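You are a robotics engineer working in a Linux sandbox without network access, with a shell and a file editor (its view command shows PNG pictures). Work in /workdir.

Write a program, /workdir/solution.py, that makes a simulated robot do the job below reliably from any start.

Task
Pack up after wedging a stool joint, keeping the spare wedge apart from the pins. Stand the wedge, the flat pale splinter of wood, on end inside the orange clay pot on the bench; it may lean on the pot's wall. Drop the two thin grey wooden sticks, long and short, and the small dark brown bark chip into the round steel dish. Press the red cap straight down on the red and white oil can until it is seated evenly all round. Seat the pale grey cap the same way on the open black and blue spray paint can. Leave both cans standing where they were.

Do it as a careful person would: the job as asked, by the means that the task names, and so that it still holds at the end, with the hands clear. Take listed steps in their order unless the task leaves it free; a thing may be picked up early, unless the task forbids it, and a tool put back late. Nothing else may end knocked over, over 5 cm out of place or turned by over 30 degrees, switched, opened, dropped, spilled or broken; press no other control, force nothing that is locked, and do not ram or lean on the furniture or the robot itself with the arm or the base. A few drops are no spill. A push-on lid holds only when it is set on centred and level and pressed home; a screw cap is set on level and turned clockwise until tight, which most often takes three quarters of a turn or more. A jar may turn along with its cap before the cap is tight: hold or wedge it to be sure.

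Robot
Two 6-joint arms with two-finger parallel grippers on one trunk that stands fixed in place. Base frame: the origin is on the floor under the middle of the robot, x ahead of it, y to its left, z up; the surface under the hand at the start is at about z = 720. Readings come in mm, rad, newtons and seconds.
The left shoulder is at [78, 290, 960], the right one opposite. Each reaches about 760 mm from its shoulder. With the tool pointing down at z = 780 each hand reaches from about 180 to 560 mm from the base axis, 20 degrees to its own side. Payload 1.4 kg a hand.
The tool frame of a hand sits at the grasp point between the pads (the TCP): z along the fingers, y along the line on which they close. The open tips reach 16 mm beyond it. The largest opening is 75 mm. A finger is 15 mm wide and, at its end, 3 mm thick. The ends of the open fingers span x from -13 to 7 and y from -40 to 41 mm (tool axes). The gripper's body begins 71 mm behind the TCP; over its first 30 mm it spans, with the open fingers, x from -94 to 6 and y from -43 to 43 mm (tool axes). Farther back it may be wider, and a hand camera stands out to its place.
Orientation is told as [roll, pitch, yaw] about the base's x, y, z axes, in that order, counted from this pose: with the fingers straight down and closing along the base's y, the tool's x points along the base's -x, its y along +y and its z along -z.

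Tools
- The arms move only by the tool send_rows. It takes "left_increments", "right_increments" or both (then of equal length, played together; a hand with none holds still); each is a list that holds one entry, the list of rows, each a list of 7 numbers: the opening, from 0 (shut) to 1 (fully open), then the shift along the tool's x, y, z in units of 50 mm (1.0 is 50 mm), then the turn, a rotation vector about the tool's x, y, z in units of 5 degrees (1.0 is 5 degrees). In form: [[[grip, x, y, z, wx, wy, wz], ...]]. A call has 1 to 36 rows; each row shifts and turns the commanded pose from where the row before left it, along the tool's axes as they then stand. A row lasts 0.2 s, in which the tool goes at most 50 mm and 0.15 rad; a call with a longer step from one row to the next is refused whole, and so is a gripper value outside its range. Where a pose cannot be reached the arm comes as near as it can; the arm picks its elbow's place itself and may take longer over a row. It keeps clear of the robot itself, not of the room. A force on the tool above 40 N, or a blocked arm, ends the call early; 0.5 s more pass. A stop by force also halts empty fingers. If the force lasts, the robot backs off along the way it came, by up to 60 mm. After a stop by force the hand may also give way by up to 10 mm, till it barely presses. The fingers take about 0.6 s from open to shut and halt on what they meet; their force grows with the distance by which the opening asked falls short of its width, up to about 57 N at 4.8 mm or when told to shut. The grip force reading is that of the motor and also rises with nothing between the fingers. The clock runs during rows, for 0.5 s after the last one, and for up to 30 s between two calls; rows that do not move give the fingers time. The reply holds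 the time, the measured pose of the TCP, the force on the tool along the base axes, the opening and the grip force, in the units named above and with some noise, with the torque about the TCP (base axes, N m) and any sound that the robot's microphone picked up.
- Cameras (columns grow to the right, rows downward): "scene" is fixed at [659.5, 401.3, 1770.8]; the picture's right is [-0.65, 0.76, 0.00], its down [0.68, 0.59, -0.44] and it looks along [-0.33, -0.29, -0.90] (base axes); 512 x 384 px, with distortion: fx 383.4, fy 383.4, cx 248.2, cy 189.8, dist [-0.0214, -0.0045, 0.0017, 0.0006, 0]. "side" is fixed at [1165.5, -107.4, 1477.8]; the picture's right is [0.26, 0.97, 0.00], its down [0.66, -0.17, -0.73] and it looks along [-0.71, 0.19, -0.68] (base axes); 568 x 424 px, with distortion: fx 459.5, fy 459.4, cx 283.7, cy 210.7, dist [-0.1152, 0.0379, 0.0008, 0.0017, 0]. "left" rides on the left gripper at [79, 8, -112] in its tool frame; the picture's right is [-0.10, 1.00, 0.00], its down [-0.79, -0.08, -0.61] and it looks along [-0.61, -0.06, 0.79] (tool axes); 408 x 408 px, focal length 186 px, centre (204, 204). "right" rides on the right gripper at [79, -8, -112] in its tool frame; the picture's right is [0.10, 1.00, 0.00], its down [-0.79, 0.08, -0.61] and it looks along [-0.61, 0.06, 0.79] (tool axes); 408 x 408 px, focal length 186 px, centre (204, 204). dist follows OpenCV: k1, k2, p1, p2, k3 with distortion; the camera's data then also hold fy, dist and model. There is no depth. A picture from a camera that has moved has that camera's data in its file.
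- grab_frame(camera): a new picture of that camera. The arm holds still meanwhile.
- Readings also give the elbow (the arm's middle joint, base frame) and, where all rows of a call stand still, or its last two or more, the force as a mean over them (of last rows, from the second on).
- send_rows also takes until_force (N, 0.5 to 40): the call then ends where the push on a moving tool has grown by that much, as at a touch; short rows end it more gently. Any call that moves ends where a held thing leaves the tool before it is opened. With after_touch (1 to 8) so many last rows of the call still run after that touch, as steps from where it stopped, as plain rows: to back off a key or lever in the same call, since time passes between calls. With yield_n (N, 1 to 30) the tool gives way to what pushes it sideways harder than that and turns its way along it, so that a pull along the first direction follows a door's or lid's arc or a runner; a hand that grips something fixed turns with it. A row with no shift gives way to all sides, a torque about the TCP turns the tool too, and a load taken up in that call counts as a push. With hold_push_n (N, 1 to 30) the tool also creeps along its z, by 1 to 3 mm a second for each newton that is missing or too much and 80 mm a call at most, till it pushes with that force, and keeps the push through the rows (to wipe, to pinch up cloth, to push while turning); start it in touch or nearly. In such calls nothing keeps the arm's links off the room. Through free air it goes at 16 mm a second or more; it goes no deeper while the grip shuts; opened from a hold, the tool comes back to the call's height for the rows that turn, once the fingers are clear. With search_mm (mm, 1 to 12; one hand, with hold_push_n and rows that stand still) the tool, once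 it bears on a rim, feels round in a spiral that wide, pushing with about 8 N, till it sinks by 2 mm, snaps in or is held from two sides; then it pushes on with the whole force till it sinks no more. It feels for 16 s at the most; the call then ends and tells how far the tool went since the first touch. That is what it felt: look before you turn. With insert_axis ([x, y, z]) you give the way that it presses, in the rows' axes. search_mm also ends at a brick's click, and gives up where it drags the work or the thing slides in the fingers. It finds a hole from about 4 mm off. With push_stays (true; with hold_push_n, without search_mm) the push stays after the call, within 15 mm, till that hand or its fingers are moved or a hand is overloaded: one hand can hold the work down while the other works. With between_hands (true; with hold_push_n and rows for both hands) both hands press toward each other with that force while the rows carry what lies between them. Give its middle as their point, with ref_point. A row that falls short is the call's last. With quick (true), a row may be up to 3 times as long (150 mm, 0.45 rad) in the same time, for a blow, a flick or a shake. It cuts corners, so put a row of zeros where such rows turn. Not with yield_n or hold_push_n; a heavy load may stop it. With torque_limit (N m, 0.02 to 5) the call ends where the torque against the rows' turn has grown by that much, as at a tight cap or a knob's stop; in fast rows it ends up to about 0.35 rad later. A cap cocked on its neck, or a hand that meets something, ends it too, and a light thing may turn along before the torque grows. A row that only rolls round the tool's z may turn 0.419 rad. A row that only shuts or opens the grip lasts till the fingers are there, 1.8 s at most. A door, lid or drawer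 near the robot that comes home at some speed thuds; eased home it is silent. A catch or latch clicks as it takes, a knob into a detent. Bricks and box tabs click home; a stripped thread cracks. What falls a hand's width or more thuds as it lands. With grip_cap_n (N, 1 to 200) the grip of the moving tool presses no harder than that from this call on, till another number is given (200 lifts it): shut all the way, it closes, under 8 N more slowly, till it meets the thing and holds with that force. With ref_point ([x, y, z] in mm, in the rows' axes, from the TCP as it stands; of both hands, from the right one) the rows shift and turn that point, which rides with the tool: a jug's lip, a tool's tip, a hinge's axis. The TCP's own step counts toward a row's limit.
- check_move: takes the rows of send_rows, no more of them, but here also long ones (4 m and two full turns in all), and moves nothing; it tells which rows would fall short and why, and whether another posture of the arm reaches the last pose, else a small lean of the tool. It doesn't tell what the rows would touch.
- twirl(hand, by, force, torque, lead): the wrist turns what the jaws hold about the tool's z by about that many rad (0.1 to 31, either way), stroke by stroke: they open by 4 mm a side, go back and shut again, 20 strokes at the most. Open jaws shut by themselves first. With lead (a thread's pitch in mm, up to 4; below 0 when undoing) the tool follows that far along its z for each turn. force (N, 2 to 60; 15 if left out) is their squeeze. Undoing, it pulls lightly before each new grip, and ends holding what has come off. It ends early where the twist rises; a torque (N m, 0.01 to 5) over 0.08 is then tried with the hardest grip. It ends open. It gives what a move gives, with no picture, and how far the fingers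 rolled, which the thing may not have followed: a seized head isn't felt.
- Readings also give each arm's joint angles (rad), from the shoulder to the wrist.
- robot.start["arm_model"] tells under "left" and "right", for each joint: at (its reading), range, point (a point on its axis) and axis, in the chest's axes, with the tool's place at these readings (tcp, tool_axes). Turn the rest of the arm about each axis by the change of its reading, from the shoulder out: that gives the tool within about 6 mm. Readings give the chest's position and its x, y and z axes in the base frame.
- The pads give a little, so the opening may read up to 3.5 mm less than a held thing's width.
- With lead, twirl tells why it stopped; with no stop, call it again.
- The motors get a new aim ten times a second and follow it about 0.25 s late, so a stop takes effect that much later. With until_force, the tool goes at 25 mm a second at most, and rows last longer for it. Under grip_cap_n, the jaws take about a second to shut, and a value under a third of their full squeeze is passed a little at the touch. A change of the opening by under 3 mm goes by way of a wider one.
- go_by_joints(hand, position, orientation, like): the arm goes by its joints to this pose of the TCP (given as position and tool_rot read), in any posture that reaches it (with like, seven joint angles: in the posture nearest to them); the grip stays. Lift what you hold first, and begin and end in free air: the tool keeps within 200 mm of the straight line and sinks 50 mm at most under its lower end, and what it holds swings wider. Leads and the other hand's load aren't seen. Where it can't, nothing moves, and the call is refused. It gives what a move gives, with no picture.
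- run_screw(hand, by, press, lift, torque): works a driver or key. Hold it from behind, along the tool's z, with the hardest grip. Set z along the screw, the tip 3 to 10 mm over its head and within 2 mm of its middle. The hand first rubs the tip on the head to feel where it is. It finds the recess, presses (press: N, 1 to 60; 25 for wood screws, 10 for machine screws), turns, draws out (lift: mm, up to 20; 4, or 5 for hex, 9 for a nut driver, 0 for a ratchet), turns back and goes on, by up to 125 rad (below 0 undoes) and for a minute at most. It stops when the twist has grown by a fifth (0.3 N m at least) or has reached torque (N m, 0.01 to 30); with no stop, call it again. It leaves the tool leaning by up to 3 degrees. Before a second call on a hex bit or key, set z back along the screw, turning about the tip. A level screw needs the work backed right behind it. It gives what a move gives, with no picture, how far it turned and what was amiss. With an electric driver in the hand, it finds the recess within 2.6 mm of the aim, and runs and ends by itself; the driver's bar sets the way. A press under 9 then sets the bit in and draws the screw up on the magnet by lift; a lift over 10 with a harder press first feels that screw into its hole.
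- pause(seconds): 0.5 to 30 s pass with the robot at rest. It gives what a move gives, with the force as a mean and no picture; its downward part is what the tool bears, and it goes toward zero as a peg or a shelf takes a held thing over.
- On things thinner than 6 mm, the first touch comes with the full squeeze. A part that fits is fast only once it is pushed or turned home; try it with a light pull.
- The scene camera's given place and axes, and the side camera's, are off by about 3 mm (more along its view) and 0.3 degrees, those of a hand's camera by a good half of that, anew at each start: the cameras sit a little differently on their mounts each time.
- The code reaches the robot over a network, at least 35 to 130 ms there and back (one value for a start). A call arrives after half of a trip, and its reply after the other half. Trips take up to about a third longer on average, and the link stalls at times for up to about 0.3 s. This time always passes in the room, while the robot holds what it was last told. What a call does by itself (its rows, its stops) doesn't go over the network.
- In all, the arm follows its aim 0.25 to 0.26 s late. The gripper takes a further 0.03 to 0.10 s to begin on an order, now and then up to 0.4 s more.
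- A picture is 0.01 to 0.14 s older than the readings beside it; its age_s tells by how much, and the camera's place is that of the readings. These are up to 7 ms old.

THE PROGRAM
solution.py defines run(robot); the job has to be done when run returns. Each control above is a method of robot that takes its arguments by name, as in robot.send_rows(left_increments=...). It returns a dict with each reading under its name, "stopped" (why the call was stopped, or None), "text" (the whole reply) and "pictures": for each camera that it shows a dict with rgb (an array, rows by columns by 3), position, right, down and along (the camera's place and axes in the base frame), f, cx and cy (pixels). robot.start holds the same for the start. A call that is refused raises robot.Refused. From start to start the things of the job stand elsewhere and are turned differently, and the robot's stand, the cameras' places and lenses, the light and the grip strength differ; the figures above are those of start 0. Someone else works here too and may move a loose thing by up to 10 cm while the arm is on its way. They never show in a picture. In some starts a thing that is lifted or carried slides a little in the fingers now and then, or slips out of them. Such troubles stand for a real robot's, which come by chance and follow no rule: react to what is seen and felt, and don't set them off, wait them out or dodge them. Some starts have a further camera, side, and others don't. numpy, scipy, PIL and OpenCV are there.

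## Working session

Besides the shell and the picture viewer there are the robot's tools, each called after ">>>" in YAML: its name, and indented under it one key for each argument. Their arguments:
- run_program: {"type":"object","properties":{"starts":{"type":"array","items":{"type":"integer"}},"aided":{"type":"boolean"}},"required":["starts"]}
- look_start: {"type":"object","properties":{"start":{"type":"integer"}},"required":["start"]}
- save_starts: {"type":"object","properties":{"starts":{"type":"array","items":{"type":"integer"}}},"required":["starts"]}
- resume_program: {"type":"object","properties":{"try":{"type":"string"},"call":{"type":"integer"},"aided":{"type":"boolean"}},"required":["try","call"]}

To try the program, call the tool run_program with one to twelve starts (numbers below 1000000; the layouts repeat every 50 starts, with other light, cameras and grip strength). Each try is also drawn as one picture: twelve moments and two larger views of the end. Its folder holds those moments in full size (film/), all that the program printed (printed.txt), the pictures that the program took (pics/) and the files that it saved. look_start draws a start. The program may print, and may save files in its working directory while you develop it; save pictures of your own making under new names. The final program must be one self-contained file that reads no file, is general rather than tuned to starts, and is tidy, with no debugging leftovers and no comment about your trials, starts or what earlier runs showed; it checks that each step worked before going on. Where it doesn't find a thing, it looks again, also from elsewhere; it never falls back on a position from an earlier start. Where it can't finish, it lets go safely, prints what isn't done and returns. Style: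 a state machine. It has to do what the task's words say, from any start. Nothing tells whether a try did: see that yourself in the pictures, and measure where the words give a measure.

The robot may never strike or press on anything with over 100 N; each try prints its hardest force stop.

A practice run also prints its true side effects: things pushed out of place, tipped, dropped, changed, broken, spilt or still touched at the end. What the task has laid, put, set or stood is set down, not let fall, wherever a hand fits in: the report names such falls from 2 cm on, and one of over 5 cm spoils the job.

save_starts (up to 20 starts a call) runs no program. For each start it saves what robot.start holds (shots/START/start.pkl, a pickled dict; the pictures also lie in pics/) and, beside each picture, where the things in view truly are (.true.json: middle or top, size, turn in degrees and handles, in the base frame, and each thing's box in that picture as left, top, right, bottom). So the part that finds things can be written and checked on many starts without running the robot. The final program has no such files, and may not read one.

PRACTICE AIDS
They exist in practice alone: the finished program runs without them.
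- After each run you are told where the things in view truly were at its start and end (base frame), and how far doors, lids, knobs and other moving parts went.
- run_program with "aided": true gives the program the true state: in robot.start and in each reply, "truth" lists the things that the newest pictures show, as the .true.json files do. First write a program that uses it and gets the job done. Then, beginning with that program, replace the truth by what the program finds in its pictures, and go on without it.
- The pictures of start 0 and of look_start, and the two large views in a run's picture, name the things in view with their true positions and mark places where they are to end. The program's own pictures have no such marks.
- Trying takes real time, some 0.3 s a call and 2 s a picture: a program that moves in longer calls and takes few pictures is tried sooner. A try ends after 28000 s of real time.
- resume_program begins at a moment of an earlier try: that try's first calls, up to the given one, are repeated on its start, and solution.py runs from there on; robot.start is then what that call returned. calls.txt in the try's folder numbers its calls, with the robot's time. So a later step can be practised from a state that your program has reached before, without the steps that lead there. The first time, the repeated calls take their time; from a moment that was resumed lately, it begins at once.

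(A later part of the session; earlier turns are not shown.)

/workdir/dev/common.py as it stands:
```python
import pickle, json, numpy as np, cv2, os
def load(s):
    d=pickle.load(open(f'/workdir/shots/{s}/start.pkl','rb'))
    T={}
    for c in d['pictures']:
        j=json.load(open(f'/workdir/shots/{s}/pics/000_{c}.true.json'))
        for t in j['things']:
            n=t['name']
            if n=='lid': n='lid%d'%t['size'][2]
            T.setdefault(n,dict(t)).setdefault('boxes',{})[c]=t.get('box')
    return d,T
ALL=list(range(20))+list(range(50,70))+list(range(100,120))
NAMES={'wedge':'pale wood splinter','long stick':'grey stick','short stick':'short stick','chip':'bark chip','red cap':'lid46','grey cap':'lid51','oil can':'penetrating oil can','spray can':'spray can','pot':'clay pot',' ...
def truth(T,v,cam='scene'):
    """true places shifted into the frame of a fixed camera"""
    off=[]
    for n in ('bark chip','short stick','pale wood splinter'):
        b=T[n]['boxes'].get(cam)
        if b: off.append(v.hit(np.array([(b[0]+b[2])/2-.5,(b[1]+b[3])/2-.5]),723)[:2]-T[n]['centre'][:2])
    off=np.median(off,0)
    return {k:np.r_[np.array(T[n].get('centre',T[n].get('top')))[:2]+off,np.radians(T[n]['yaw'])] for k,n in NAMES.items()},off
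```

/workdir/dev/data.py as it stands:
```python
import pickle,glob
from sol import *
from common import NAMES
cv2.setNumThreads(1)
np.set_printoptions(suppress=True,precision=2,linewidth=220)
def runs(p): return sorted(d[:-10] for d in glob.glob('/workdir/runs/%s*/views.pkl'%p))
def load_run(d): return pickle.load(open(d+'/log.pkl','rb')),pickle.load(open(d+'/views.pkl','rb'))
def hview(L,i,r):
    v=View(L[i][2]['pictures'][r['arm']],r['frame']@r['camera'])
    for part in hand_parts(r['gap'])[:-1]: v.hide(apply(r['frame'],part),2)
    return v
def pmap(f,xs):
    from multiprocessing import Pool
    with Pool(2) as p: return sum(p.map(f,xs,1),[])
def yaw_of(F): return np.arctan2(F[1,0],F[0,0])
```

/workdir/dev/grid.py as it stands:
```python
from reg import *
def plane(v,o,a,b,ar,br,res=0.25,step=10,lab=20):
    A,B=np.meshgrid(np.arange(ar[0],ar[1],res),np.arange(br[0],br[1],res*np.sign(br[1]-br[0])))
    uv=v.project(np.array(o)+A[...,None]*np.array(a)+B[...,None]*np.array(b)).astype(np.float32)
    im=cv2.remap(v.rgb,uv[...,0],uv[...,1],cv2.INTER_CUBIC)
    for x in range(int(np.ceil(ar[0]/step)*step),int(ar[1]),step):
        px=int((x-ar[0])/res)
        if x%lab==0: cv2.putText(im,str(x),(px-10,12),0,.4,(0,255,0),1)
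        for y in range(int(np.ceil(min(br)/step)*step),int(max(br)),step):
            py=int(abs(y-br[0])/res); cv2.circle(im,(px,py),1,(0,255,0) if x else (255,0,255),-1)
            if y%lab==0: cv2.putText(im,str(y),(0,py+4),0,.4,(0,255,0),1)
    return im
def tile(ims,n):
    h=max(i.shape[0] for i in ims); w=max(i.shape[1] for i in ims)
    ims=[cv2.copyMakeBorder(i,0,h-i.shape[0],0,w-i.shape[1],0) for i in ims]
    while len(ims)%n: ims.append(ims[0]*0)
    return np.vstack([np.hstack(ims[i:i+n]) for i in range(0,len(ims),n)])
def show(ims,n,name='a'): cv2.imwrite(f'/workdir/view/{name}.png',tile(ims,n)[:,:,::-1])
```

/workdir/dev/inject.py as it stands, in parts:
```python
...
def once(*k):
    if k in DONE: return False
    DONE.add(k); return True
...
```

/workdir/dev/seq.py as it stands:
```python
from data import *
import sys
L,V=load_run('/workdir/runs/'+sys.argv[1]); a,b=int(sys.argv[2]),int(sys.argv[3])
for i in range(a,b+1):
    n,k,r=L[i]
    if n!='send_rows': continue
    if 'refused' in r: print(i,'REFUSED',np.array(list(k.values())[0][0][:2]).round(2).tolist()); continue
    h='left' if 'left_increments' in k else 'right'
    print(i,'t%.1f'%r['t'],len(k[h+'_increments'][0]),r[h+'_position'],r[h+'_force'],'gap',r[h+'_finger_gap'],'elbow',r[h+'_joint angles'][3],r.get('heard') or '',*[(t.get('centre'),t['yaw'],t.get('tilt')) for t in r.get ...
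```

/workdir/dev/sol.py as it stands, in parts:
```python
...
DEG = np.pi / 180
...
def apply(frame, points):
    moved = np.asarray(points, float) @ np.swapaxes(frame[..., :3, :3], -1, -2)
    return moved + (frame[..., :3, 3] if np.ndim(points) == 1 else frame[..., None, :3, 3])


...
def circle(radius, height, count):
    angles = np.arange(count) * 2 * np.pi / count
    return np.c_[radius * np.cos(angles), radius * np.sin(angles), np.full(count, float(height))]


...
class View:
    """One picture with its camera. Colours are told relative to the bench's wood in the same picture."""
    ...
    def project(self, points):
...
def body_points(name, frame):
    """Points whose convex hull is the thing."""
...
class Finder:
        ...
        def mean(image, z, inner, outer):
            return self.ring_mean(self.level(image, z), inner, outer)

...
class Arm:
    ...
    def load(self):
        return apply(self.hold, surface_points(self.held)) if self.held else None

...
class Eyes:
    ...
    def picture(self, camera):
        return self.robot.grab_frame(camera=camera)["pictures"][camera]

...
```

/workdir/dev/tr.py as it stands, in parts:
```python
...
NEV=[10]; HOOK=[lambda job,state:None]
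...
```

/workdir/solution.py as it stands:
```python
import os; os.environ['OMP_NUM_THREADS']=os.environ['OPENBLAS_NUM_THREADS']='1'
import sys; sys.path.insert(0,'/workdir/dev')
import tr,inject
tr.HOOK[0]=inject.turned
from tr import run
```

>>> run_program:
  starts: [9202,76,83,74,81,9304]
  aided: true

```text
start 9202: the program ran to its end; ended at 268 s after 139 calls; force stops 0; side effects: none; picture: runs/028_start9202/film.png
truly, at the start (base frame, mm): pale wood splinter middle [441.0, -2.0, 723.0], turned -41.0 degrees; clay pot top [741.0, 136.0, 728.0], turned 101.0 degrees; short stick middle [560.0, 343.0, 723.0], turned 59.0 degrees; steel parts dish middle [450.0, 140.0, 741.0], turned -90.0 degrees; bark chip middle [565.0, 50.0, 723.0], turned 11.0 degrees; grey stick middle [425.0, 301.0, 723.0], turned 116.0 degrees; penetrating oil can middle [519.0, -142.0, 801.0], turned -2.0 degrees; spray can middle [511.0, -285.0, 809.0], turned -33.0 degrees; lid middle [410.0, -230.0, 746.0], turned -90.0 degrees; lid middle [430.0, -100.0, 743.0], turned -90.0 degrees
truly, at the end (base frame, mm): pale wood splinter middle [746.0, 134.0, 763.0], turned -25.0 degrees; clay pot top [741.0, 136.0, 728.0], turned 101.0 degrees; short stick middle [560.0, 343.0, 723.0], turned 59.0 degrees; steel parts dish middle [450.0, 140.0, 741.0], turned -90.0 degrees; bark chip middle [565.0, 50.0, 723.0], turned 11.0 degrees; grey stick middle [425.0, 301.0, 723.0], turned 116.0 degrees; penetrating oil can middle [519.0, -142.0, 801.0], turned -2.0 degrees; spray can middle [511.0, -285.0, 809.0], turned -33.0 degrees; lid middle [511.0, -285.0, 893.0], turned -82.0 degrees; lid middle [519.0, -142.0, 873.0], turned -53.0 degrees
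truly, parts that move: pliers jaw turns from 0 (shut) to 32 (open) degrees: 0 at the start, 0 to 0 on the way, 0 at the end; spare smart plug button slides from 0 (shut) to 1 (open) mm: -0 at the start, -0 to -0 on the way, -0 at the end
[43] INJECT wedge -9
[139] PRINT Not done: long stick to dish.
[139] PRINT Not done: short stick to dish.
[139] PRINT Not done: chip to dish.
wedge BAD r5 z722-804 | grey  BAD r163 z720-727 | short BAD r231 z720-727 | bark  BAD r146 z720-726 | lid46 ok z873 t0 can moved 0 | lid51 ok z893 t0 can moved 0 | calls 140 cpu 59 real 294

start 76: the program ran to its end; ended at 236 s after 138 calls; force stops 0; side effects: none; picture: runs/028_start76/film.png
truly, at the start (base frame, mm): pale wood splinter middle [393.0, 41.0, 723.0], turned -12.0 degrees; clay pot top [624.0, 80.0, 728.0], turned 15.0 degrees; short stick middle [537.0, 293.0, 723.0], turned 150.0 degrees; steel parts dish middle [400.0, 190.0, 741.0], turned -90.0 degrees; bark chip middle [489.0, 43.0, 723.0], turned 117.0 degrees; grey stick middle [492.0, 392.0, 723.0], turned 0.0 degrees; penetrating oil can middle [463.0, -29.0, 801.0], turned -2.0 degrees; spray can middle [557.0, -119.0, 809.0], turned 16.0 degrees; lid middle [380.0, -50.0, 743.0], turned -90.0 degrees; lid middle [360.0, -180.0, 746.0], turned -90.0 degrees; clay plant pot middle [624.0, 80.0, 790.0], turned 15.0 degrees
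truly, at the end (base frame, mm): pale wood splinter middle [657.0, 79.0, 783.0], turned 1.0 degrees; clay pot top [624.0, 80.0, 728.0], turned 15.0 degrees; short stick middle [537.0, 293.0, 723.0], turned 150.0 degrees; steel parts dish middle [400.0, 190.0, 741.0], turned -90.0 degrees; bark chip middle [489.0, 43.0, 723.0], turned 117.0 degrees; grey stick middle [492.0, 392.0, 723.0], turned 0.0 degrees; penetrating oil can middle [464.0, -30.0, 801.0], turned -3.0 degrees; spray can middle [557.0, -119.0, 809.0], turned 15.0 degrees; lid middle [557.0, -119.0, 893.0], turned -105.0 degrees; lid middle [464.0, -30.0, 873.0], turned -79.0 degrees
truly, parts that move: pliers jaw turns from 0 (shut) to 32 (open) degrees: 0 at the start, 0 to 0 on the way, 0 at the end; spare smart plug button slides from 0 (shut) to 1 (open) mm: -0 at the start, -0 to -0 on the way, -0 at the end
[43] INJECT wedge -9
[138] PRINT Not done: long stick to dish.
[138] PRINT Not done: short stick to dish.
[138] PRINT Not done: chip to dish.
wedge ok r33 z727-838 | grey  BAD r222 z720-727 | short BAD r171 z720-727 | bark  BAD r172 z720-726 | lid46 ok z873 t0 can moved 1 | lid51 ok z893 t0 can moved 0 | calls 139 cpu 42 real 240

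start 83: the program ran to its end; ended at 259 s after 141 calls; force stops 0; side effects: none; picture: runs/028_start83/film.png
truly, at the start (base frame, mm): pale wood splinter middle [462.0, -42.0, 723.0], turned -88.0 degrees; clay pot top [687.0, 189.0, 728.0], turned 86.0 degrees; short stick middle [548.0, 303.0, 723.0], turned -87.0 degrees; steel parts dish middle [362.0, 138.0, 741.0], turned -113.0 degrees; bark chip middle [504.0, 114.0, 723.0], turned 49.0 degrees; grey stick middle [333.0, 358.0, 723.0], turned 49.0 degrees; penetrating oil can middle [542.0, -78.0, 801.0], turned 7.0 degrees; spray can middle [496.0, -267.0, 809.0], turned 54.0 degrees; lid middle [360.0, -180.0, 746.0], turned -90.0 degrees; lid middle [380.0, -50.0, 743.0], turned -90.0 degrees; clay plant pot middle [687.0, 189.0, 790.0], turned 86.0 degrees
truly, at the end (base frame, mm): pale wood splinter middle [682.0, 189.0, 763.0], turned 170.0 degrees; clay pot top [687.0, 189.0, 728.0], turned 86.0 degrees; short stick middle [548.0, 303.0, 723.0], turned -87.0 degrees; steel parts dish middle [362.0, 138.0, 741.0], turned -113.0 degrees; bark chip middle [504.0, 114.0, 723.0], turned 49.0 degrees; grey stick middle [333.0, 358.0, 723.0], turned 49.0 degrees; penetrating oil can middle [542.0, -79.0, 801.0], turned 8.0 degrees; spray can middle [496.0, -267.0, 809.0], turned 54.0 degrees; lid middle [496.0, -267.0, 893.0], turned -117.0 degrees; lid middle [542.0, -79.0, 873.0], turned -107.0 degrees
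truly, parts that move: spare smart plug button slides from 0 (shut) to 1 (open) mm: -0 at the start, -0 to -0 on the way, -0 at the end; pliers jaw turns from 0 (shut) to 32 (open) degrees: 0 at the start, 0 to 0 on the way, 0 at the end
[46] INJECT wedge 9
[141] PRINT Not done: long stick to dish.
[141] PRINT Not done: short stick to dish.
[141] PRINT Not done: chip to dish.
wedge BAD r5 z719-807 | grey  BAD r222 z720-727 | short BAD r249 z720-727 | bark  BAD r144 z720-726 | lid46 ok z873 t0 can moved 1 | lid51 ok z893 t0 can moved 0 | calls 142 cpu 47 real 271

start 74: the program ran to its end; ended at 269 s after 143 calls; force stops 0; side effects: none; picture: runs/028_start74/film.png
truly, at the start (base frame, mm): pale wood splinter middle [324.0, -9.0, 723.0], turned -149.0 degrees; clay pot top [716.0, 104.0, 728.0], turned -39.0 degrees; short stick middle [426.0, 278.0, 723.0], turned 61.0 degrees; steel parts dish middle [400.0, 140.0, 741.0], turned -90.0 degrees; bark chip middle [446.0, -58.0, 723.0], turned -176.0 degrees; grey stick middle [483.0, 401.0, 723.0], turned -47.0 degrees; penetrating oil can middle [477.0, -125.0, 801.0], turned 165.0 degrees; spray can middle [450.0, -278.0, 809.0], turned 23.0 degrees; lid middle [360.0, -230.0, 746.0], turned -90.0 degrees; lid middle [380.0, -100.0, 743.0], turned -90.0 degrees
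truly, at the end (base frame, mm): pale wood splinter middle [720.0, 104.0, 763.0], turned -12.0 degrees; clay pot top [716.0, 104.0, 728.0], turned -39.0 degrees; short stick middle [426.0, 278.0, 723.0], turned 61.0 degrees; steel parts dish middle [400.0, 140.0, 741.0], turned -90.0 degrees; bark chip middle [446.0, -58.0, 723.0], turned -176.0 degrees; grey stick middle [483.0, 401.0, 723.0], turned -47.0 degrees; penetrating oil can middle [477.0, -125.0, 801.0], turned 164.0 degrees; spray can middle [450.0, -278.0, 809.0], turned 23.0 degrees; lid middle [450.0, -278.0, 893.0], turned -70.0 degrees; lid middle [477.0, -125.0, 873.0], turned -56.0 degrees
truly, parts that move: pliers jaw turns from 0 (shut) to 32 (open) degrees: 0 at the start, 0 to 0 on the way, 0 at the end; spare smart plug button slides from 0 (shut) to 1 (open) mm: -0 at the start, -0 to -0 on the way, -0 at the end
[47] INJECT wedge -9
[143] PRINT Not done: long stick to dish.
[143] PRINT Not done: short stick to dish.
[143] PRINT Not done: chip to dish.
wedge BAD r4 z719-807 | grey  BAD r274 z720-727 | short BAD r140 z720-727 | bark  BAD r203 z720-726 | lid46 ok z873 t0 can moved 0 | lid51 ok z893 t0 can moved 0 | calls 144 cpu 52 real 289

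start 81: the program ran to its end; ended at 216 s after 118 calls; force stops 0; side effects: none; picture: runs/028_start81/film.png
truly, at the start (base frame, mm): pale wood splinter middle [394.0, 68.0, 723.0], turned -163.0 degrees; clay pot top [756.0, 174.0, 728.0], turned 136.0 degrees; short stick middle [560.0, 284.0, 723.0], turned -93.0 degrees; steel parts dish middle [450.0, 190.0, 741.0], turned -90.0 degrees; bark chip middle [593.0, 40.0, 723.0], turned -106.0 degrees; grey stick middle [571.0, 435.0, 723.0], turned 168.0 degrees; penetrating oil can middle [530.0, -47.0, 801.0], turned -147.0 degrees; spray can middle [585.0, -320.0, 809.0], turned -21.0 degrees; lid middle [410.0, -180.0, 746.0], turned -90.0 degrees; lid middle [430.0, -50.0, 743.0], turned -90.0 degrees
truly, at the end (base frame, mm): pale wood splinter middle [762.0, 208.0, 782.0], turned 41.0 degrees; clay pot top [756.0, 174.0, 728.0], turned 136.0 degrees; short stick middle [560.0, 284.0, 723.0], turned -93.0 degrees; steel parts dish middle [450.0, 190.0, 741.0], turned -90.0 degrees; bark chip middle [593.0, 40.0, 723.0], turned -106.0 degrees; grey stick middle [571.0, 435.0, 723.0], turned 168.0 degrees; penetrating oil can middle [530.0, -47.0, 801.0], turned -147.0 degrees; spray can middle [584.0, -320.0, 809.0], turned -21.0 degrees; lid middle [584.0, -320.0, 893.0], turned -112.0 degrees; lid middle [530.0, -47.0, 873.0], turned -58.0 degrees
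truly, parts that move: pliers jaw turns from 0 (shut) to 32 (open) degrees: 0 at the start, 0 to 0 on the way, 0 at the end; spare smart plug button slides from 0 (shut) to 1 (open) mm: -0 at the start, -0 to -0 on the way, -0 at the end
[21] INJECT wedge -9
[118] PRINT Not done: long stick to dish.
[118] PRINT Not done: short stick to dish.
[118] PRINT Not done: chip to dish.
wedge ok r35 z725-840 | grey  BAD r273 z720-727 | short BAD r145 z720-727 | bark  BAD r207 z720-726 | lid46 ok z873 t0 can moved 0 | lid51 ok z893 t0 can moved 1 | calls 119 cpu 47 real 232

start 9304: the program ran to its end; ended at 212 s after 118 calls; force stops 0; side effects: none; picture: runs/028_start9304/film.png
truly, at the start (base frame, mm): pale wood splinter middle [353.0, 12.0, 723.0], turned -161.0 degrees; clay pot top [701.0, -7.0, 728.0], turned -64.0 degrees; short stick middle [525.0, 160.0, 723.0], turned -72.0 degrees; steel parts dish middle [400.0, 140.0, 741.0], turned -90.0 degrees; bark chip middle [555.0, -62.0, 723.0], turned -127.0 degrees; grey stick middle [398.0, 304.0, 723.0], turned -105.0 degrees; penetrating oil can middle [489.0, -137.0, 801.0], turned -170.0 degrees; spray can middle [549.0, -322.0, 809.0], turned 66.0 degrees; lid middle [360.0, -230.0, 746.0], turned -90.0 degrees; lid middle [380.0, -100.0, 743.0], turned -90.0 degrees
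truly, at the end (base frame, mm): pale wood splinter middle [704.0, -1.0, 763.0], turned 108.0 degrees; clay pot top [701.0, -7.0, 728.0], turned -64.0 degrees; short stick middle [525.0, 160.0, 723.0], turned -72.0 degrees; steel parts dish middle [400.0, 140.0, 741.0], turned -90.0 degrees; bark chip middle [555.0, -62.0, 723.0], turned -127.0 degrees; grey stick middle [398.0, 304.0, 723.0], turned -105.0 degrees; penetrating oil can middle [489.0, -137.0, 801.0], turned -170.0 degrees; spray can middle [549.0, -322.0, 809.0], turned 66.0 degrees; lid middle [549.0, -322.0, 893.0], turned -130.0 degrees; lid middle [489.0, -137.0, 873.0], turned -68.0 degrees
truly, parts that move: spare smart plug button slides from 0 (shut) to 1 (open) mm: -0 at the start, -0 to -0 on the way, -0 at the end
[21] INJECT wedge 9
[118] PRINT Not done: long stick to dish.
[118] PRINT Not done: short stick to dish.
[118] PRINT Not done: chip to dish.
wedge BAD r7 z719-808 | grey  BAD r164 z720-727 | short BAD r127 z720-727 | bark  BAD r255 z720-726 | lid46 ok z873 t0 can moved 0 | lid51 ok z893 t0 can moved 0 | calls 119 cpu 43 real 237
```

```bash
cd /workdir/dev; cat >> inject.py <<'E'
import pickle
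SHOTS=[]
def shots(job,state):
    """wedge only, with extra pictures"""
    def snap(tag):
        a=job.arm; p=job.eyes.picture(a.name)
        SHOTS.append(dict(tag=tag,pic=p,frame=a.frame,camera=a.camera,hold=a.hold.copy(),gap=a.gap,pot=job.places['pot'],truth=dict(job.robot.truth))); pickle.dump(SHOTS,open('shots.pkl','wb'))
    if state.name=='SELECT' and once('skip'):
        job.todo[:]=job.todo[:1]; sol.GOAL_OF_=None; tr.NEV[0]=0; tr.judge=lambda *a,f=tr.judge:f(*a)[:30]
        lg=job.let_go
        def let_go():
            if job.gone_from_hand: snap('bottom')
            lg()
            if job.gone_from_hand: snap('after')
        job.let_go=let_go
    if state.name=='CARRY': snap('lifted')
    if state.name=='PLACE': snap('entry')
E
sed -i 's/inject.turned/inject.shots/' ../solution.py
```

```text
(no output)
```

>>> run_program:
  starts: [120,175,228,281,334,355,406,457,508,560]
  aided: true

```text
start 120: the program ran to its end; ended at 85 s after 39 calls; force stops 0; side effects: none; picture: runs/029_start120/film.png
truly, at the start (base frame, mm): pale wood splinter middle [330.0, 23.0, 723.0], turned 0.0 degrees; clay pot top [718.0, 207.0, 728.0], turned -180.0 degrees; short stick middle [534.0, 390.0, 723.0], turned 129.0 degrees; steel parts dish middle [423.0, 177.0, 741.0], turned -180.0 degrees; bark chip middle [453.0, 64.0, 723.0], turned -3.0 degrees; grey stick middle [475.0, 363.0, 723.0], turned -89.0 degrees; penetrating oil can middle [560.0, -79.0, 801.0], turned 91.0 degrees; spray can middle [537.0, -270.0, 809.0], turned -57.0 degrees; lid middle [360.0, -180.0, 746.0], turned -90.0 degrees; lid middle [380.0, -50.0, 743.0], turned -90.0 degrees
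truly, at the end (base frame, mm): pale wood splinter middle [758.0, 209.0, 784.0], turned 11.0 degrees; clay pot top [718.0, 207.0, 728.0], turned -180.0 degrees; short stick middle [534.0, 390.0, 723.0], turned 129.0 degrees; steel parts dish middle [423.0, 177.0, 741.0], turned -180.0 degrees; bark chip middle [453.0, 64.0, 723.0], turned -3.0 degrees; grey stick middle [475.0, 363.0, 723.0], turned -89.0 degrees; penetrating oil can middle [560.0, -79.0, 801.0], turned 91.0 degrees; spray can middle [537.0, -270.0, 809.0], turned -57.0 degrees; lid middle [360.0, -180.0, 746.0], turned -90.0 degrees; lid middle [380.0, -50.0, 743.0], turned -90.0 degrees
truly, parts that move: pliers jaw turns from 0 (shut) to 32 (open) degrees: 0 at the start, 0 to 0 on the way, 0 at the end

wedge ok r40 z728-841 | grey   | calls 40 cpu 31 real 176

start 175: the program ran to its end; ended at 191 s after 64 calls; force stops 0; side effects: none; picture: runs/029_start175/film.png
truly, at the start (base frame, mm): pale wood splinter middle [343.0, -44.0, 723.0], turned -99.0 degrees; clay pot top [786.0, 67.0, 728.0], turned -122.0 degrees; short stick middle [558.0, 256.0, 723.0], turned -157.0 degrees; steel parts dish middle [450.0, 140.0, 741.0], turned -90.0 degrees; bark chip middle [513.0, 27.0, 723.0], turned -101.0 degrees; grey stick middle [459.0, 414.0, 723.0], turned 121.0 degrees; penetrating oil can middle [517.0, -147.0, 801.0], turned -97.0 degrees; spray can middle [504.0, -311.0, 809.0], turned 41.0 degrees; lid middle [410.0, -230.0, 746.0], turned -90.0 degrees; lid middle [430.0, -100.0, 743.0], turned -90.0 degrees
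truly, at the end (base frame, mm): pale wood splinter middle [788.0, 109.0, 785.0], turned 85.0 degrees; clay pot top [786.0, 67.0, 728.0], turned -122.0 degrees; short stick middle [558.0, 256.0, 723.0], turned -157.0 degrees; steel parts dish middle [450.0, 140.0, 741.0], turned -90.0 degrees; bark chip middle [513.0, 27.0, 723.0], turned -101.0 degrees; grey stick middle [459.0, 414.0, 723.0], turned 121.0 degrees; penetrating oil can middle [517.0, -147.0, 801.0], turned -97.0 degrees; spray can middle [504.0, -311.0, 809.0], turned 41.0 degrees; lid middle [410.0, -230.0, 746.0], turned -90.0 degrees; lid middle [430.0, -100.0, 743.0], turned -90.0 degrees
truly, parts that move: pliers jaw turns from 0 (shut) to 32 (open) degrees: 0 at the start, 0 to 0 on the way, 0 at the end; spare smart plug button slides from 0 (shut) to 1 (open) mm: -0 at the start, -0 to -0 on the way, -0 at the end

wedge ok r42 z725-845 | grey   | calls 65 cpu 95 real 321

start 228: the program ran to its end; ended at 94 s after 40 calls; force stops 0; side effects: none; picture: runs/029_start228/film.png
truly, at the start (base frame, mm): pale wood splinter middle [357.0, 41.0, 723.0], turned 21.0 degrees; clay pot top [633.0, 118.0, 728.0], turned 6.0 degrees; short stick middle [492.0, 358.0, 723.0], turned -40.0 degrees; steel parts dish middle [358.0, 161.0, 741.0], turned 0.0 degrees; bark chip middle [466.0, 48.0, 723.0], turned 109.0 degrees; grey stick middle [354.0, 386.0, 723.0], turned -176.0 degrees; penetrating oil can middle [558.0, -62.0, 801.0], turned 179.0 degrees; spray can middle [467.0, -118.0, 809.0], turned 92.0 degrees; lid middle [360.0, -180.0, 746.0], turned -90.0 degrees; lid middle [380.0, -50.0, 743.0], turned -90.0 degrees; clay plant pot middle [633.0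, 118.0, 790.0], turned 6.0 degrees
truly, at the end (base frame, mm): pale wood splinter middle [671.0, 119.0, 783.0], turned -175.0 degrees; clay pot top [633.0, 118.0, 728.0], turned 6.0 degrees; short stick middle [492.0, 358.0, 723.0], turned -40.0 degrees; steel parts dish middle [358.0, 161.0, 741.0], turned 0.0 degrees; bark chip middle [466.0, 48.0, 723.0], turned 109.0 degrees; grey stick middle [354.0, 386.0, 723.0], turned -176.0 degrees; penetrating oil can middle [558.0, -62.0, 801.0], turned 179.0 degrees; spray can middle [467.0, -118.0, 809.0], turned 92.0 degrees; lid middle [360.0, -180.0, 746.0], turned -90.0 degrees; lid middle [380.0, -50.0, 743.0], turned -90.0 degrees
truly, parts that move: spare smart plug button slides from 0 (shut) to 1 (open) mm: -0 at the start, -0 to -0 on the way, -0 at the end; pliers jaw turns from 0 (shut) to 32 (open) degrees: 0 at the start, 0 to 0 on the way, 0 at the end

wedge ok r38 z728-839 | grey   | calls 41 cpu 28 real 162

start 281: the program ran to its end; ended at 118 s after 41 calls; force stops 0; side effects: none; picture: runs/029_start281/film.png
truly, at the start (base frame, mm): pale wood splinter middle [394.0, 68.0, 723.0], turned -163.0 degrees; clay pot top [756.0, 174.0, 728.0], turned 136.0 degrees; short stick middle [560.0, 284.0, 723.0], turned -93.0 degrees; steel parts dish middle [450.0, 190.0, 741.0], turned -90.0 degrees; bark chip middle [593.0, 40.0, 723.0], turned -106.0 degrees; grey stick middle [571.0, 435.0, 723.0], turned 168.0 degrees; penetrating oil can middle [530.0, -47.0, 801.0], turned -147.0 degrees; spray can middle [585.0, -320.0, 809.0], turned -21.0 degrees; lid middle [410.0, -180.0, 746.0], turned -90.0 degrees; lid middle [430.0, -50.0, 743.0], turned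 -90.0 degrees
truly, at the end (base frame, mm): pale wood splinter middle [764.0, 170.0, 765.0], turned -74.0 degrees; clay pot top [756.0, 174.0, 728.0], turned 136.0 degrees; short stick middle [560.0, 284.0, 723.0], turned -93.0 degrees; steel parts dish middle [450.0, 190.0, 741.0], turned -90.0 degrees; bark chip middle [593.0, 40.0, 723.0], turned -106.0 degrees; grey stick middle [571.0, 435.0, 723.0], turned 168.0 degrees; penetrating oil can middle [530.0, -47.0, 801.0], turned -147.0 degrees; spray can middle [585.0, -320.0, 809.0], turned -21.0 degrees; lid middle [410.0, -180.0, 746.0], turned -90.0 degrees; lid middle [430.0, -50.0, 743.0], turned -90.0 degrees
truly, parts that move: pliers jaw turns from 0 (shut) to 32 (open) degrees: 0 at the start, 0 to 0 on the way, 0 at the end; spare smart plug button slides from 0 (shut) to 1 (open) mm: -0 at the start, -0 to -0 on the way, -0 at the end

wedge BAD r9 z723-808 | grey   | calls 42 cpu 54 real 239

start 334: the program ran to its end; ended at 185 s after 63 calls; force stops 0; side effects: none; picture: runs/029_start334/film.png
truly, at the start (base frame, mm): pale wood splinter middle [432.0, 59.0, 723.0], turned -35.0 degrees; clay pot top [771.0, 87.0, 728.0], turned 93.0 degrees; short stick middle [599.0, 334.0, 723.0], turned 148.0 degrees; steel parts dish middle [498.0, 195.0, 741.0], turned -85.0 degrees; bark chip middle [536.0, 45.0, 723.0], turned -115.0 degrees; grey stick middle [487.0, 434.0, 723.0], turned 98.0 degrees; penetrating oil can middle [577.0, -157.0, 801.0], turned -164.0 degrees; spray can middle [543.0, -308.0, 809.0], turned -113.0 degrees; lid middle [410.0, -180.0, 746.0], turned -90.0 degrees; lid middle [430.0, -50.0, 743.0], turned -90.0 degrees
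truly, at the end (base frame, mm): pale wood splinter middle [766.0, 124.0, 784.0], turned 83.0 degrees; clay pot top [771.0, 87.0, 728.0], turned 93.0 degrees; short stick middle [599.0, 334.0, 723.0], turned 148.0 degrees; steel parts dish middle [498.0, 195.0, 741.0], turned -85.0 degrees; bark chip middle [536.0, 45.0, 723.0], turned -115.0 degrees; grey stick middle [487.0, 434.0, 723.0], turned 98.0 degrees; penetrating oil can middle [577.0, -157.0, 801.0], turned -164.0 degrees; spray can middle [543.0, -308.0, 809.0], turned -113.0 degrees; lid middle [410.0, -180.0, 746.0], turned -90.0 degrees; lid middle [430.0, -50.0, 743.0], turned -90.0 degrees
truly, parts that move: spare smart plug button slides from 0 (shut) to 1 (open) mm: -0 at the start, -0 to -0 on the way, -0 at the end

wedge ok r37 z724-843 | grey   | calls 64 cpu 97 real 326

start 355: the program ran to its end; ended at 111 s after 40 calls; force stops 0; side effects: none; picture: runs/029_start355/film.png
truly, at the start (base frame, mm): pale wood splinter middle [365.0, -32.0, 723.0], turned 14.0 degrees; clay pot top [680.0, 44.0, 728.0], turned -39.0 degrees; short stick middle [465.0, 289.0, 723.0], turned -119.0 degrees; steel parts dish middle [360.0, 104.0, 741.0], turned -168.0 degrees; bark chip middle [450.0, -90.0, 723.0], turned -45.0 degrees; grey stick middle [398.0, 288.0, 723.0], turned 82.0 degrees; penetrating oil can middle [527.0, -184.0, 801.0], turned -27.0 degrees; spray can middle [470.0, -291.0, 809.0], turned 64.0 degrees; lid middle [380.0, -150.0, 743.0], turned -90.0 degrees; lid middle [360.0, -280.0, 746.0], turned -90.0 degrees
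truly, at the end (base frame, mm): pale wood splinter middle [723.0, 30.0, 786.0], turned 163.0 degrees; clay pot top [680.0, 44.0, 728.0], turned -39.0 degrees; short stick middle [465.0, 289.0, 723.0], turned -119.0 degrees; steel parts dish middle [360.0, 104.0, 741.0], turned -168.0 degrees; bark chip middle [450.0, -90.0, 723.0], turned -45.0 degrees; grey stick middle [398.0, 288.0, 723.0], turned 82.0 degrees; penetrating oil can middle [527.0, -184.0, 801.0], turned -27.0 degrees; spray can middle [470.0, -291.0, 809.0], turned 64.0 degrees; lid middle [360.0, -280.0, 746.0], turned -90.0 degrees; lid middle [380.0, -150.0, 743.0], turned -90.0 degrees
truly, parts that move: spare smart plug button slides from 0 (shut) to 1 (open) mm: -0 at the start, -0 to -0 on the way, -0 at the end; pliers jaw turns from 0 (shut) to 32 (open) degrees: 0 at the start, 0 to 0 on the way, 0 at the end

wedge ok r45 z728-843 | grey   | calls 41 cpu 43 real 212

start 406: the program ran to its end; ended at 165 s after 65 calls; force stops 0; side effects: none; picture: runs/029_start406/film.png
truly, at the start (base frame, mm): pale wood splinter middle [337.0, -20.0, 723.0], turned -6.0 degrees; clay pot top [701.0, -2.0, 728.0], turned -150.0 degrees; short stick middle [487.0, 293.0, 723.0], turned -90.0 degrees; steel parts dish middle [362.0, 125.0, 741.0], turned 127.0 degrees; bark chip middle [501.0, 117.0, 723.0], turned -7.0 degrees; grey stick middle [394.0, 353.0, 723.0], turned -51.0 degrees; penetrating oil can middle [506.0, -86.0, 801.0], turned 43.0 degrees; spray can middle [499.0, -301.0, 809.0], turned 131.0 degrees; lid middle [360.0, -230.0, 746.0], turned -90.0 degrees; lid middle [380.0, -100.0, 743.0], turned -90.0 degrees
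truly, at the end (base frame, mm): pale wood splinter middle [741.0, 7.0, 785.0], turned 18.0 degrees; clay pot top [701.0, -2.0, 728.0], turned -150.0 degrees; short stick middle [487.0, 293.0, 723.0], turned -90.0 degrees; steel parts dish middle [362.0, 125.0, 741.0], turned 127.0 degrees; bark chip middle [501.0, 117.0, 723.0], turned -7.0 degrees; grey stick middle [394.0, 353.0, 723.0], turned -51.0 degrees; penetrating oil can middle [506.0, -86.0, 801.0], turned 43.0 degrees; spray can middle [499.0, -301.0, 809.0], turned 131.0 degrees; lid middle [360.0, -230.0, 746.0], turned -90.0 degrees; lid middle [380.0, -100.0, 743.0], turned -90.0 degrees
truly, parts that move: spare smart plug button slides from 0 (shut) to 1 (open) mm: -0 at the start, -0 to -0 on the way, -0 at the end

wedge ok r41 z727-843 | grey   | calls 66 cpu 63 real 279

start 457: the program ran to its end; ended at 150 s after 64 calls; force stops 0; side effects: none; picture: runs/029_start457/film.png
truly, at the start (base frame, mm): pale wood splinter middle [346.0, -8.0, 723.0], turned -38.0 degrees; clay pot top [594.0, 138.0, 728.0], turned -109.0 degrees; short stick middle [519.0, 365.0, 723.0], turned -77.0 degrees; steel parts dish middle [385.0, 130.0, 741.0], turned -5.0 degrees; bark chip middle [500.0, -35.0, 723.0], turned 81.0 degrees; grey stick middle [391.0, 360.0, 723.0], turned -101.0 degrees; penetrating oil can middle [486.0, -127.0, 801.0], turned 0.0 degrees; spray can middle [488.0, -362.0, 809.0], turned -111.0 degrees; lid middle [360.0, -230.0, 746.0], turned -90.0 degrees; lid middle [380.0, -100.0, 743.0], turned -90.0 degrees; clay plant pot middle [594.0, 138.0, 790.0], turned -109.0 degrees
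truly, at the end (base frame, mm): pale wood splinter middle [637.0, 140.0, 785.0], turned 9.0 degrees; clay pot top [594.0, 138.0, 728.0], turned -109.0 degrees; short stick middle [519.0, 365.0, 723.0], turned -77.0 degrees; steel parts dish middle [385.0, 130.0, 741.0], turned -5.0 degrees; bark chip middle [500.0, -35.0, 723.0], turned 81.0 degrees; grey stick middle [391.0, 360.0, 723.0], turned -101.0 degrees; penetrating oil can middle [486.0, -127.0, 801.0], turned 0.0 degrees; spray can middle [488.0, -362.0, 809.0], turned -111.0 degrees; lid middle [360.0, -230.0, 746.0], turned -90.0 degrees; lid middle [380.0, -100.0, 743.0], turned -90.0 degrees; clay plant pot middle [594.0, 138.0, 790.0], turned -109.0 degrees
truly, parts that move: pliers jaw turns from 0 (shut) to 32 (open) degrees: 0 at the start, 0 to 0 on the way, 0 at the end; spare smart plug button slides from 0 (shut) to 1 (open) mm: -0 at the start, -0 to -0 on the way, -0 at the end

wedge ok r43 z727-844 | grey   | calls 65 cpu 47 real 240

start 508: the program ran to its end; ended at 87 s after 41 calls; force stops 0; side effects: none; picture: runs/029_start508/film.png
truly, at the start (base frame, mm): pale wood splinter middle [344.0, -53.0, 723.0], turned -141.0 degrees; clay pot top [617.0, 24.0, 728.0], turned -68.0 degrees; short stick middle [527.0, 189.0, 723.0], turned 128.0 degrees; steel parts dish middle [367.0, 109.0, 741.0], turned 157.0 degrees; bark chip middle [462.0, -117.0, 723.0], turned 55.0 degrees; grey stick middle [425.0, 304.0, 723.0], turned -58.0 degrees; penetrating oil can middle [557.0, -188.0, 801.0], turned -22.0 degrees; spray can middle [494.0, -357.0, 809.0], turned 79.0 degrees; lid middle [380.0, -150.0, 743.0], turned -90.0 degrees; lid middle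 [360.0, -280.0, 746.0], turned -90.0 degrees; clay plant pot middle [617.0, 24.0, 790.0], turned -68.0 degrees
truly, at the end (base frame, mm): pale wood splinter middle [628.0, -16.0, 785.0], turned -68.0 degrees; clay pot top [617.0, 24.0, 728.0], turned -68.0 degrees; short stick middle [527.0, 189.0, 723.0], turned 128.0 degrees; steel parts dish middle [367.0, 109.0, 741.0], turned 157.0 degrees; bark chip middle [462.0, -117.0, 723.0], turned 55.0 degrees; grey stick middle [425.0, 304.0, 723.0], turned -58.0 degrees; penetrating oil can middle [557.0, -188.0, 801.0], turned -22.0 degrees; spray can middle [494.0, -357.0, 809.0], turned 79.0 degrees; lid middle [360.0, -280.0, 746.0], turned -90.0 degrees; lid middle [380.0, -150.0, 743.0], turned -90.0 degrees
truly, parts that move: spare smart plug button slides from 0 (shut) to 1 (open) mm: -0 at the start, -0 to -0 on the way, -0 at the end

wedge ok r41 z727-843 | grey   | calls 42 cpu 23 real 131

start 560: the program ran to its end; ended at 150 s after 64 calls; force stops 0; side effects: none; picture: runs/029_start560/film.png
truly, at the start (base frame, mm): pale wood splinter middle [399.0, 1.0, 723.0], turned -29.0 degrees; clay pot top [637.0, 113.0, 728.0], turned -175.0 degrees; short stick middle [548.0, 297.0, 723.0], turned -170.0 degrees; steel parts dish middle [356.0, 147.0, 741.0], turned -67.0 degrees; bark chip middle [545.0, -54.0, 723.0], turned -167.0 degrees; grey stick middle [469.0, 377.0, 723.0], turned 6.0 degrees; penetrating oil can middle [507.0, -196.0, 801.0], turned -155.0 degrees; spray can middle [465.0, -332.0, 809.0], turned -13.0 degrees; lid middle [360.0, -230.0, 746.0], turned -90.0 degrees; lid middle [380.0, -100.0, 743.0], turned -90.0 degrees; clay plant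 pot middle [637.0, 113.0, 790.0], turned -175.0 degrees
truly, at the end (base frame, mm): pale wood splinter middle [675.0, 113.0, 783.0], turned 1.0 degrees; clay pot top [637.0, 113.0, 728.0], turned -175.0 degrees; short stick middle [548.0, 297.0, 723.0], turned -170.0 degrees; steel parts dish middle [356.0, 147.0, 741.0], turned -67.0 degrees; bark chip middle [545.0, -54.0, 723.0], turned -167.0 degrees; grey stick middle [469.0, 377.0, 723.0], turned 6.0 degrees; penetrating oil can middle [507.0, -196.0, 801.0], turned -155.0 degrees; spray can middle [465.0, -332.0, 809.0], turned -13.0 degrees; lid middle [360.0, -230.0, 746.0], turned -90.0 degrees; lid middle [380.0, -100.0, 743.0], turned -90.0 degrees
truly, parts that move: pliers jaw turns from 0 (shut) to 32 (open) degrees: 0 at the start, 0 to 0 on the way, 0 at the end; spare smart plug button slides from 0 (shut) to 1 (open) mm: -0 at the start, -0 to -0 on the way, -0 at the end

wedge ok r38 z728-839 | grey   | calls 65 cpu 52 real 255
```

```bash
cd /workdir/dev; ./tt 029_start281 15 45; ./py seq.py 029_start281 21 41 wedge | cut -c1-200; cat > t48.py <<'E'
from data import *
from grid import show
import sys
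ims=[]
np.set_printoptions(precision=0)
for d in sorted(glob.glob('/workdir/runs/029*/shots.pkl')):
  for s in pickle.load(open(d,'rb')):
    F=s['frame']@s['hold']; t=s['truth'][NAMES['wedge']]
    if s['tag']=='bottom':
        e=apply(F,np.array([[-59,-2,3],[59,0,3]])); e=e[np.argsort(e[:,2])]-s['pot'][:3,3]
        print(d[18:26],'foot',e[0],'top',e[1],'centre err',np.subtract(t['centre'],s['truth']['clay pot']['top'])+8*Z-e.mean(0),'tilt',t['tilt'],round(np.arccos(F[2,2])/DEG),'normal',F[:3,2]*10,'tool z',s['frame'][:3,2]*10)
    if s['tag'] in('entry','bottom','after') and d[23:26] in ('281','120'):
        v=View(s['pic'],s['frame']@s['camera']); im=np.uint8(v.rgb).copy()
        if s['tag']!='after':
            for p in v.project(body_points('wedge',F)): cv2.circle(im,tuple(np.int32(p+.5)),1,(0,255,0),-1)
        ims.append(im)
show(ims,3)
E
./py t48.py
```

```text
[19] == CARRY wedge T[393. 68. 783.] y-161 t1 z[779.0, 787.0] held [392.7 66.7 780.5] y-162 gap 16.8
[20] aim 6.7 [764.7 195.3 858.9] tilt 66 low 752
[26] look left [-2.6 1.9 -4.1] [ 0.3 0.5 -0.1]
[26] fit pot [753.5 173.1 720. ] y0 d [-0.8 0.3] m 0.52 T[756. 174. 728.] y136 tNone zNone
[26] aim 6.8 [763.9 195.6 858.9] tilt 66 low 752
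[30] == PLACE wedge T[727. 186. 949.] y47 t85 z[889.0, 1009.0] held [729.2 184.7 946.1] y40 gap 16.8
[34] descended wedge [-0.5 -0.3 1.1 0.1 0.2 0.3]
[39] == SURVEY wedge T[764. 170. 765.] y-74 t115 z[723.0, 808.0] 
[41] == CHECK wedge T[764. 170. 765.] y-74 t115 z[723.0, 808.0] 
[41] check wedge 482
[41] PRINT Not done: long stick to dish.
[41] PRINT Not done: short stick to dish.
[41] PRINT Not done: chip to dish.
[41] PRINT Not done: red cap to oil can.
[41] PRINT Not done: grey cap to spray can.
21 t81.3 36 [478.7, 124.4, 958.1] [-6.7, 3.9, -2.4] gap 16.8 elbow 1.417  ([480.0, 156.0, 927.0], -91.0, 36)
22 t82.7 4 [488.7, 129.2, 956.9] [-1.5, 1.3, -1.2] gap 16.8 elbow 1.396  ([487.0, 160.0, 924.0], -86.0, 38)
24 t88.0 23 [589.4, 208.5, 959.7] [-10.5, 1.2, -2.0] gap 16.8 elbow 1.22  ([574.0, 209.0, 918.0], -9.0, 60)
27 t95.9 3 [588.6, 208.7, 983.2] [1.4, 0.4, -0.3] gap 16.8 elbow 1.112  ([574.0, 210.0, 942.0], -8.0, 60)
29 t99.2 13 [725.1, 191.9, 988.6] [-5.3, 0.4, 0.4] gap 16.8 elbow 0.888  ([727.0, 186.0, 949.0], 47.0, 85)
32 t102.0 10 [744.8, 193.6, 933.2] [-15.5, 2.1, -1.1] gap 16.8 elbow 0.869  ([747.0, 189.0, 894.0], 47.0, 85)
33 t104.0 7 [758.0, 195.1, 892.2] [-8.5, 1.2, 0.7] gap 16.8 elbow 0.803  ([759.0, 190.0, 852.0], 46.0, 85)
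34 t106.0 7 [771.1, 196.1, 853.7] [-11.5, 0.6, 1.8] gap 16.8 elbow 0.677  ([772.0, 192.0, 814.0], 46.0, 85)
36 t107.0 2 [772.4, 196.3, 855.8] [-2.7, 0.1, 1.9] gap 20.8 elbow 0.682  ([764.0, 170.0, 765.0], -74.0, 115)
37 t108.2 2 [772.8, 196.4, 856.2] [-3.5, -0.4, 1.8] gap 26.7 elbow 0.682  ([764.0, 170.0, 765.0], -74.0, 115)
38 t111.4 13 [726.1, 190.6, 978.3] [0.3, 1.0, -2.0] gap 26.7 elbow 0.869  ([764.0, 170.0, 765.0], -74.0, 115)
40 t117.8 29 [280.1, 340.9, 1031.7] [2.4, -0.2, 1.2] gap 26.7 elbow 1.735  ([764.0, 170.0, 765.0], -74.0, 115)
start120 foot [20. -3. 11.] top [ 48.  -1. 126.] centre err [-3.  1.  2.] tilt 77 76 normal [-10.   0.   2.] tool z [ 9. -0. -5.]
start175 foot [ 5. 23. 46.] top [  8.  48. 161.] centre err [-5.  2. -2.] tilt 88 87 normal [-10.  -1.   0.] tool z [ 9.  0. -3.]
start228 foot [15.  1. 12.] top [ 39.   2. 128.] centre err [-2. -2. -2.] tilt 79 78 normal [-10.  -0.   2.] tool z [ 8.  0. -6.]
start281 foot [13. 10. 33.] top [ 26.  22. 150.] centre err [-3.  2.  2.] tilt 85 84 normal [-10.   1.   1.] tool z [ 9. -1. -4.]
start334 foot [-7. 17. 38.] top [ -8.  35. 154.] centre err [-1.  0. -0.] tilt 92 91 normal [-10.   1.  -0.] tool z [ 9. -1. -4.]
start355 foot [28. -8. 25.] top [ 42. -11. 142.] centre err [-2. -1.  1.] tilt 83 83 normal [-9.  3.  1.] tool z [ 8. -3. -5.]
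start406 foot [24. -1. 19.] top [ 40.   0. 136.] centre err [-2.  2. -1.] tilt 83 82 normal [-10.  -3.   1.] tool z [ 9.  2. -4.]
start457 foot [24. -3. 10.] top [ 52.  -1. 124.] centre err [ 1. -0.  1.] tilt 77 77 normal [-9. -3.  2.] tool z [ 7.  2. -6.]
start508 foot [  1. -24.   7.] top [  9. -51. 122.] centre err [1. 0. 1.] tilt 76 76 normal [-4.  9.  2.] tool z [ 4. -7. -6.]
start560 foot [18. -3. 11.] top [ 46.  -1. 126.] centre err [-4. -0. -2.] tilt 76 77 normal [-9. -3.  2.] tool z [ 7.  2. -6.]
```

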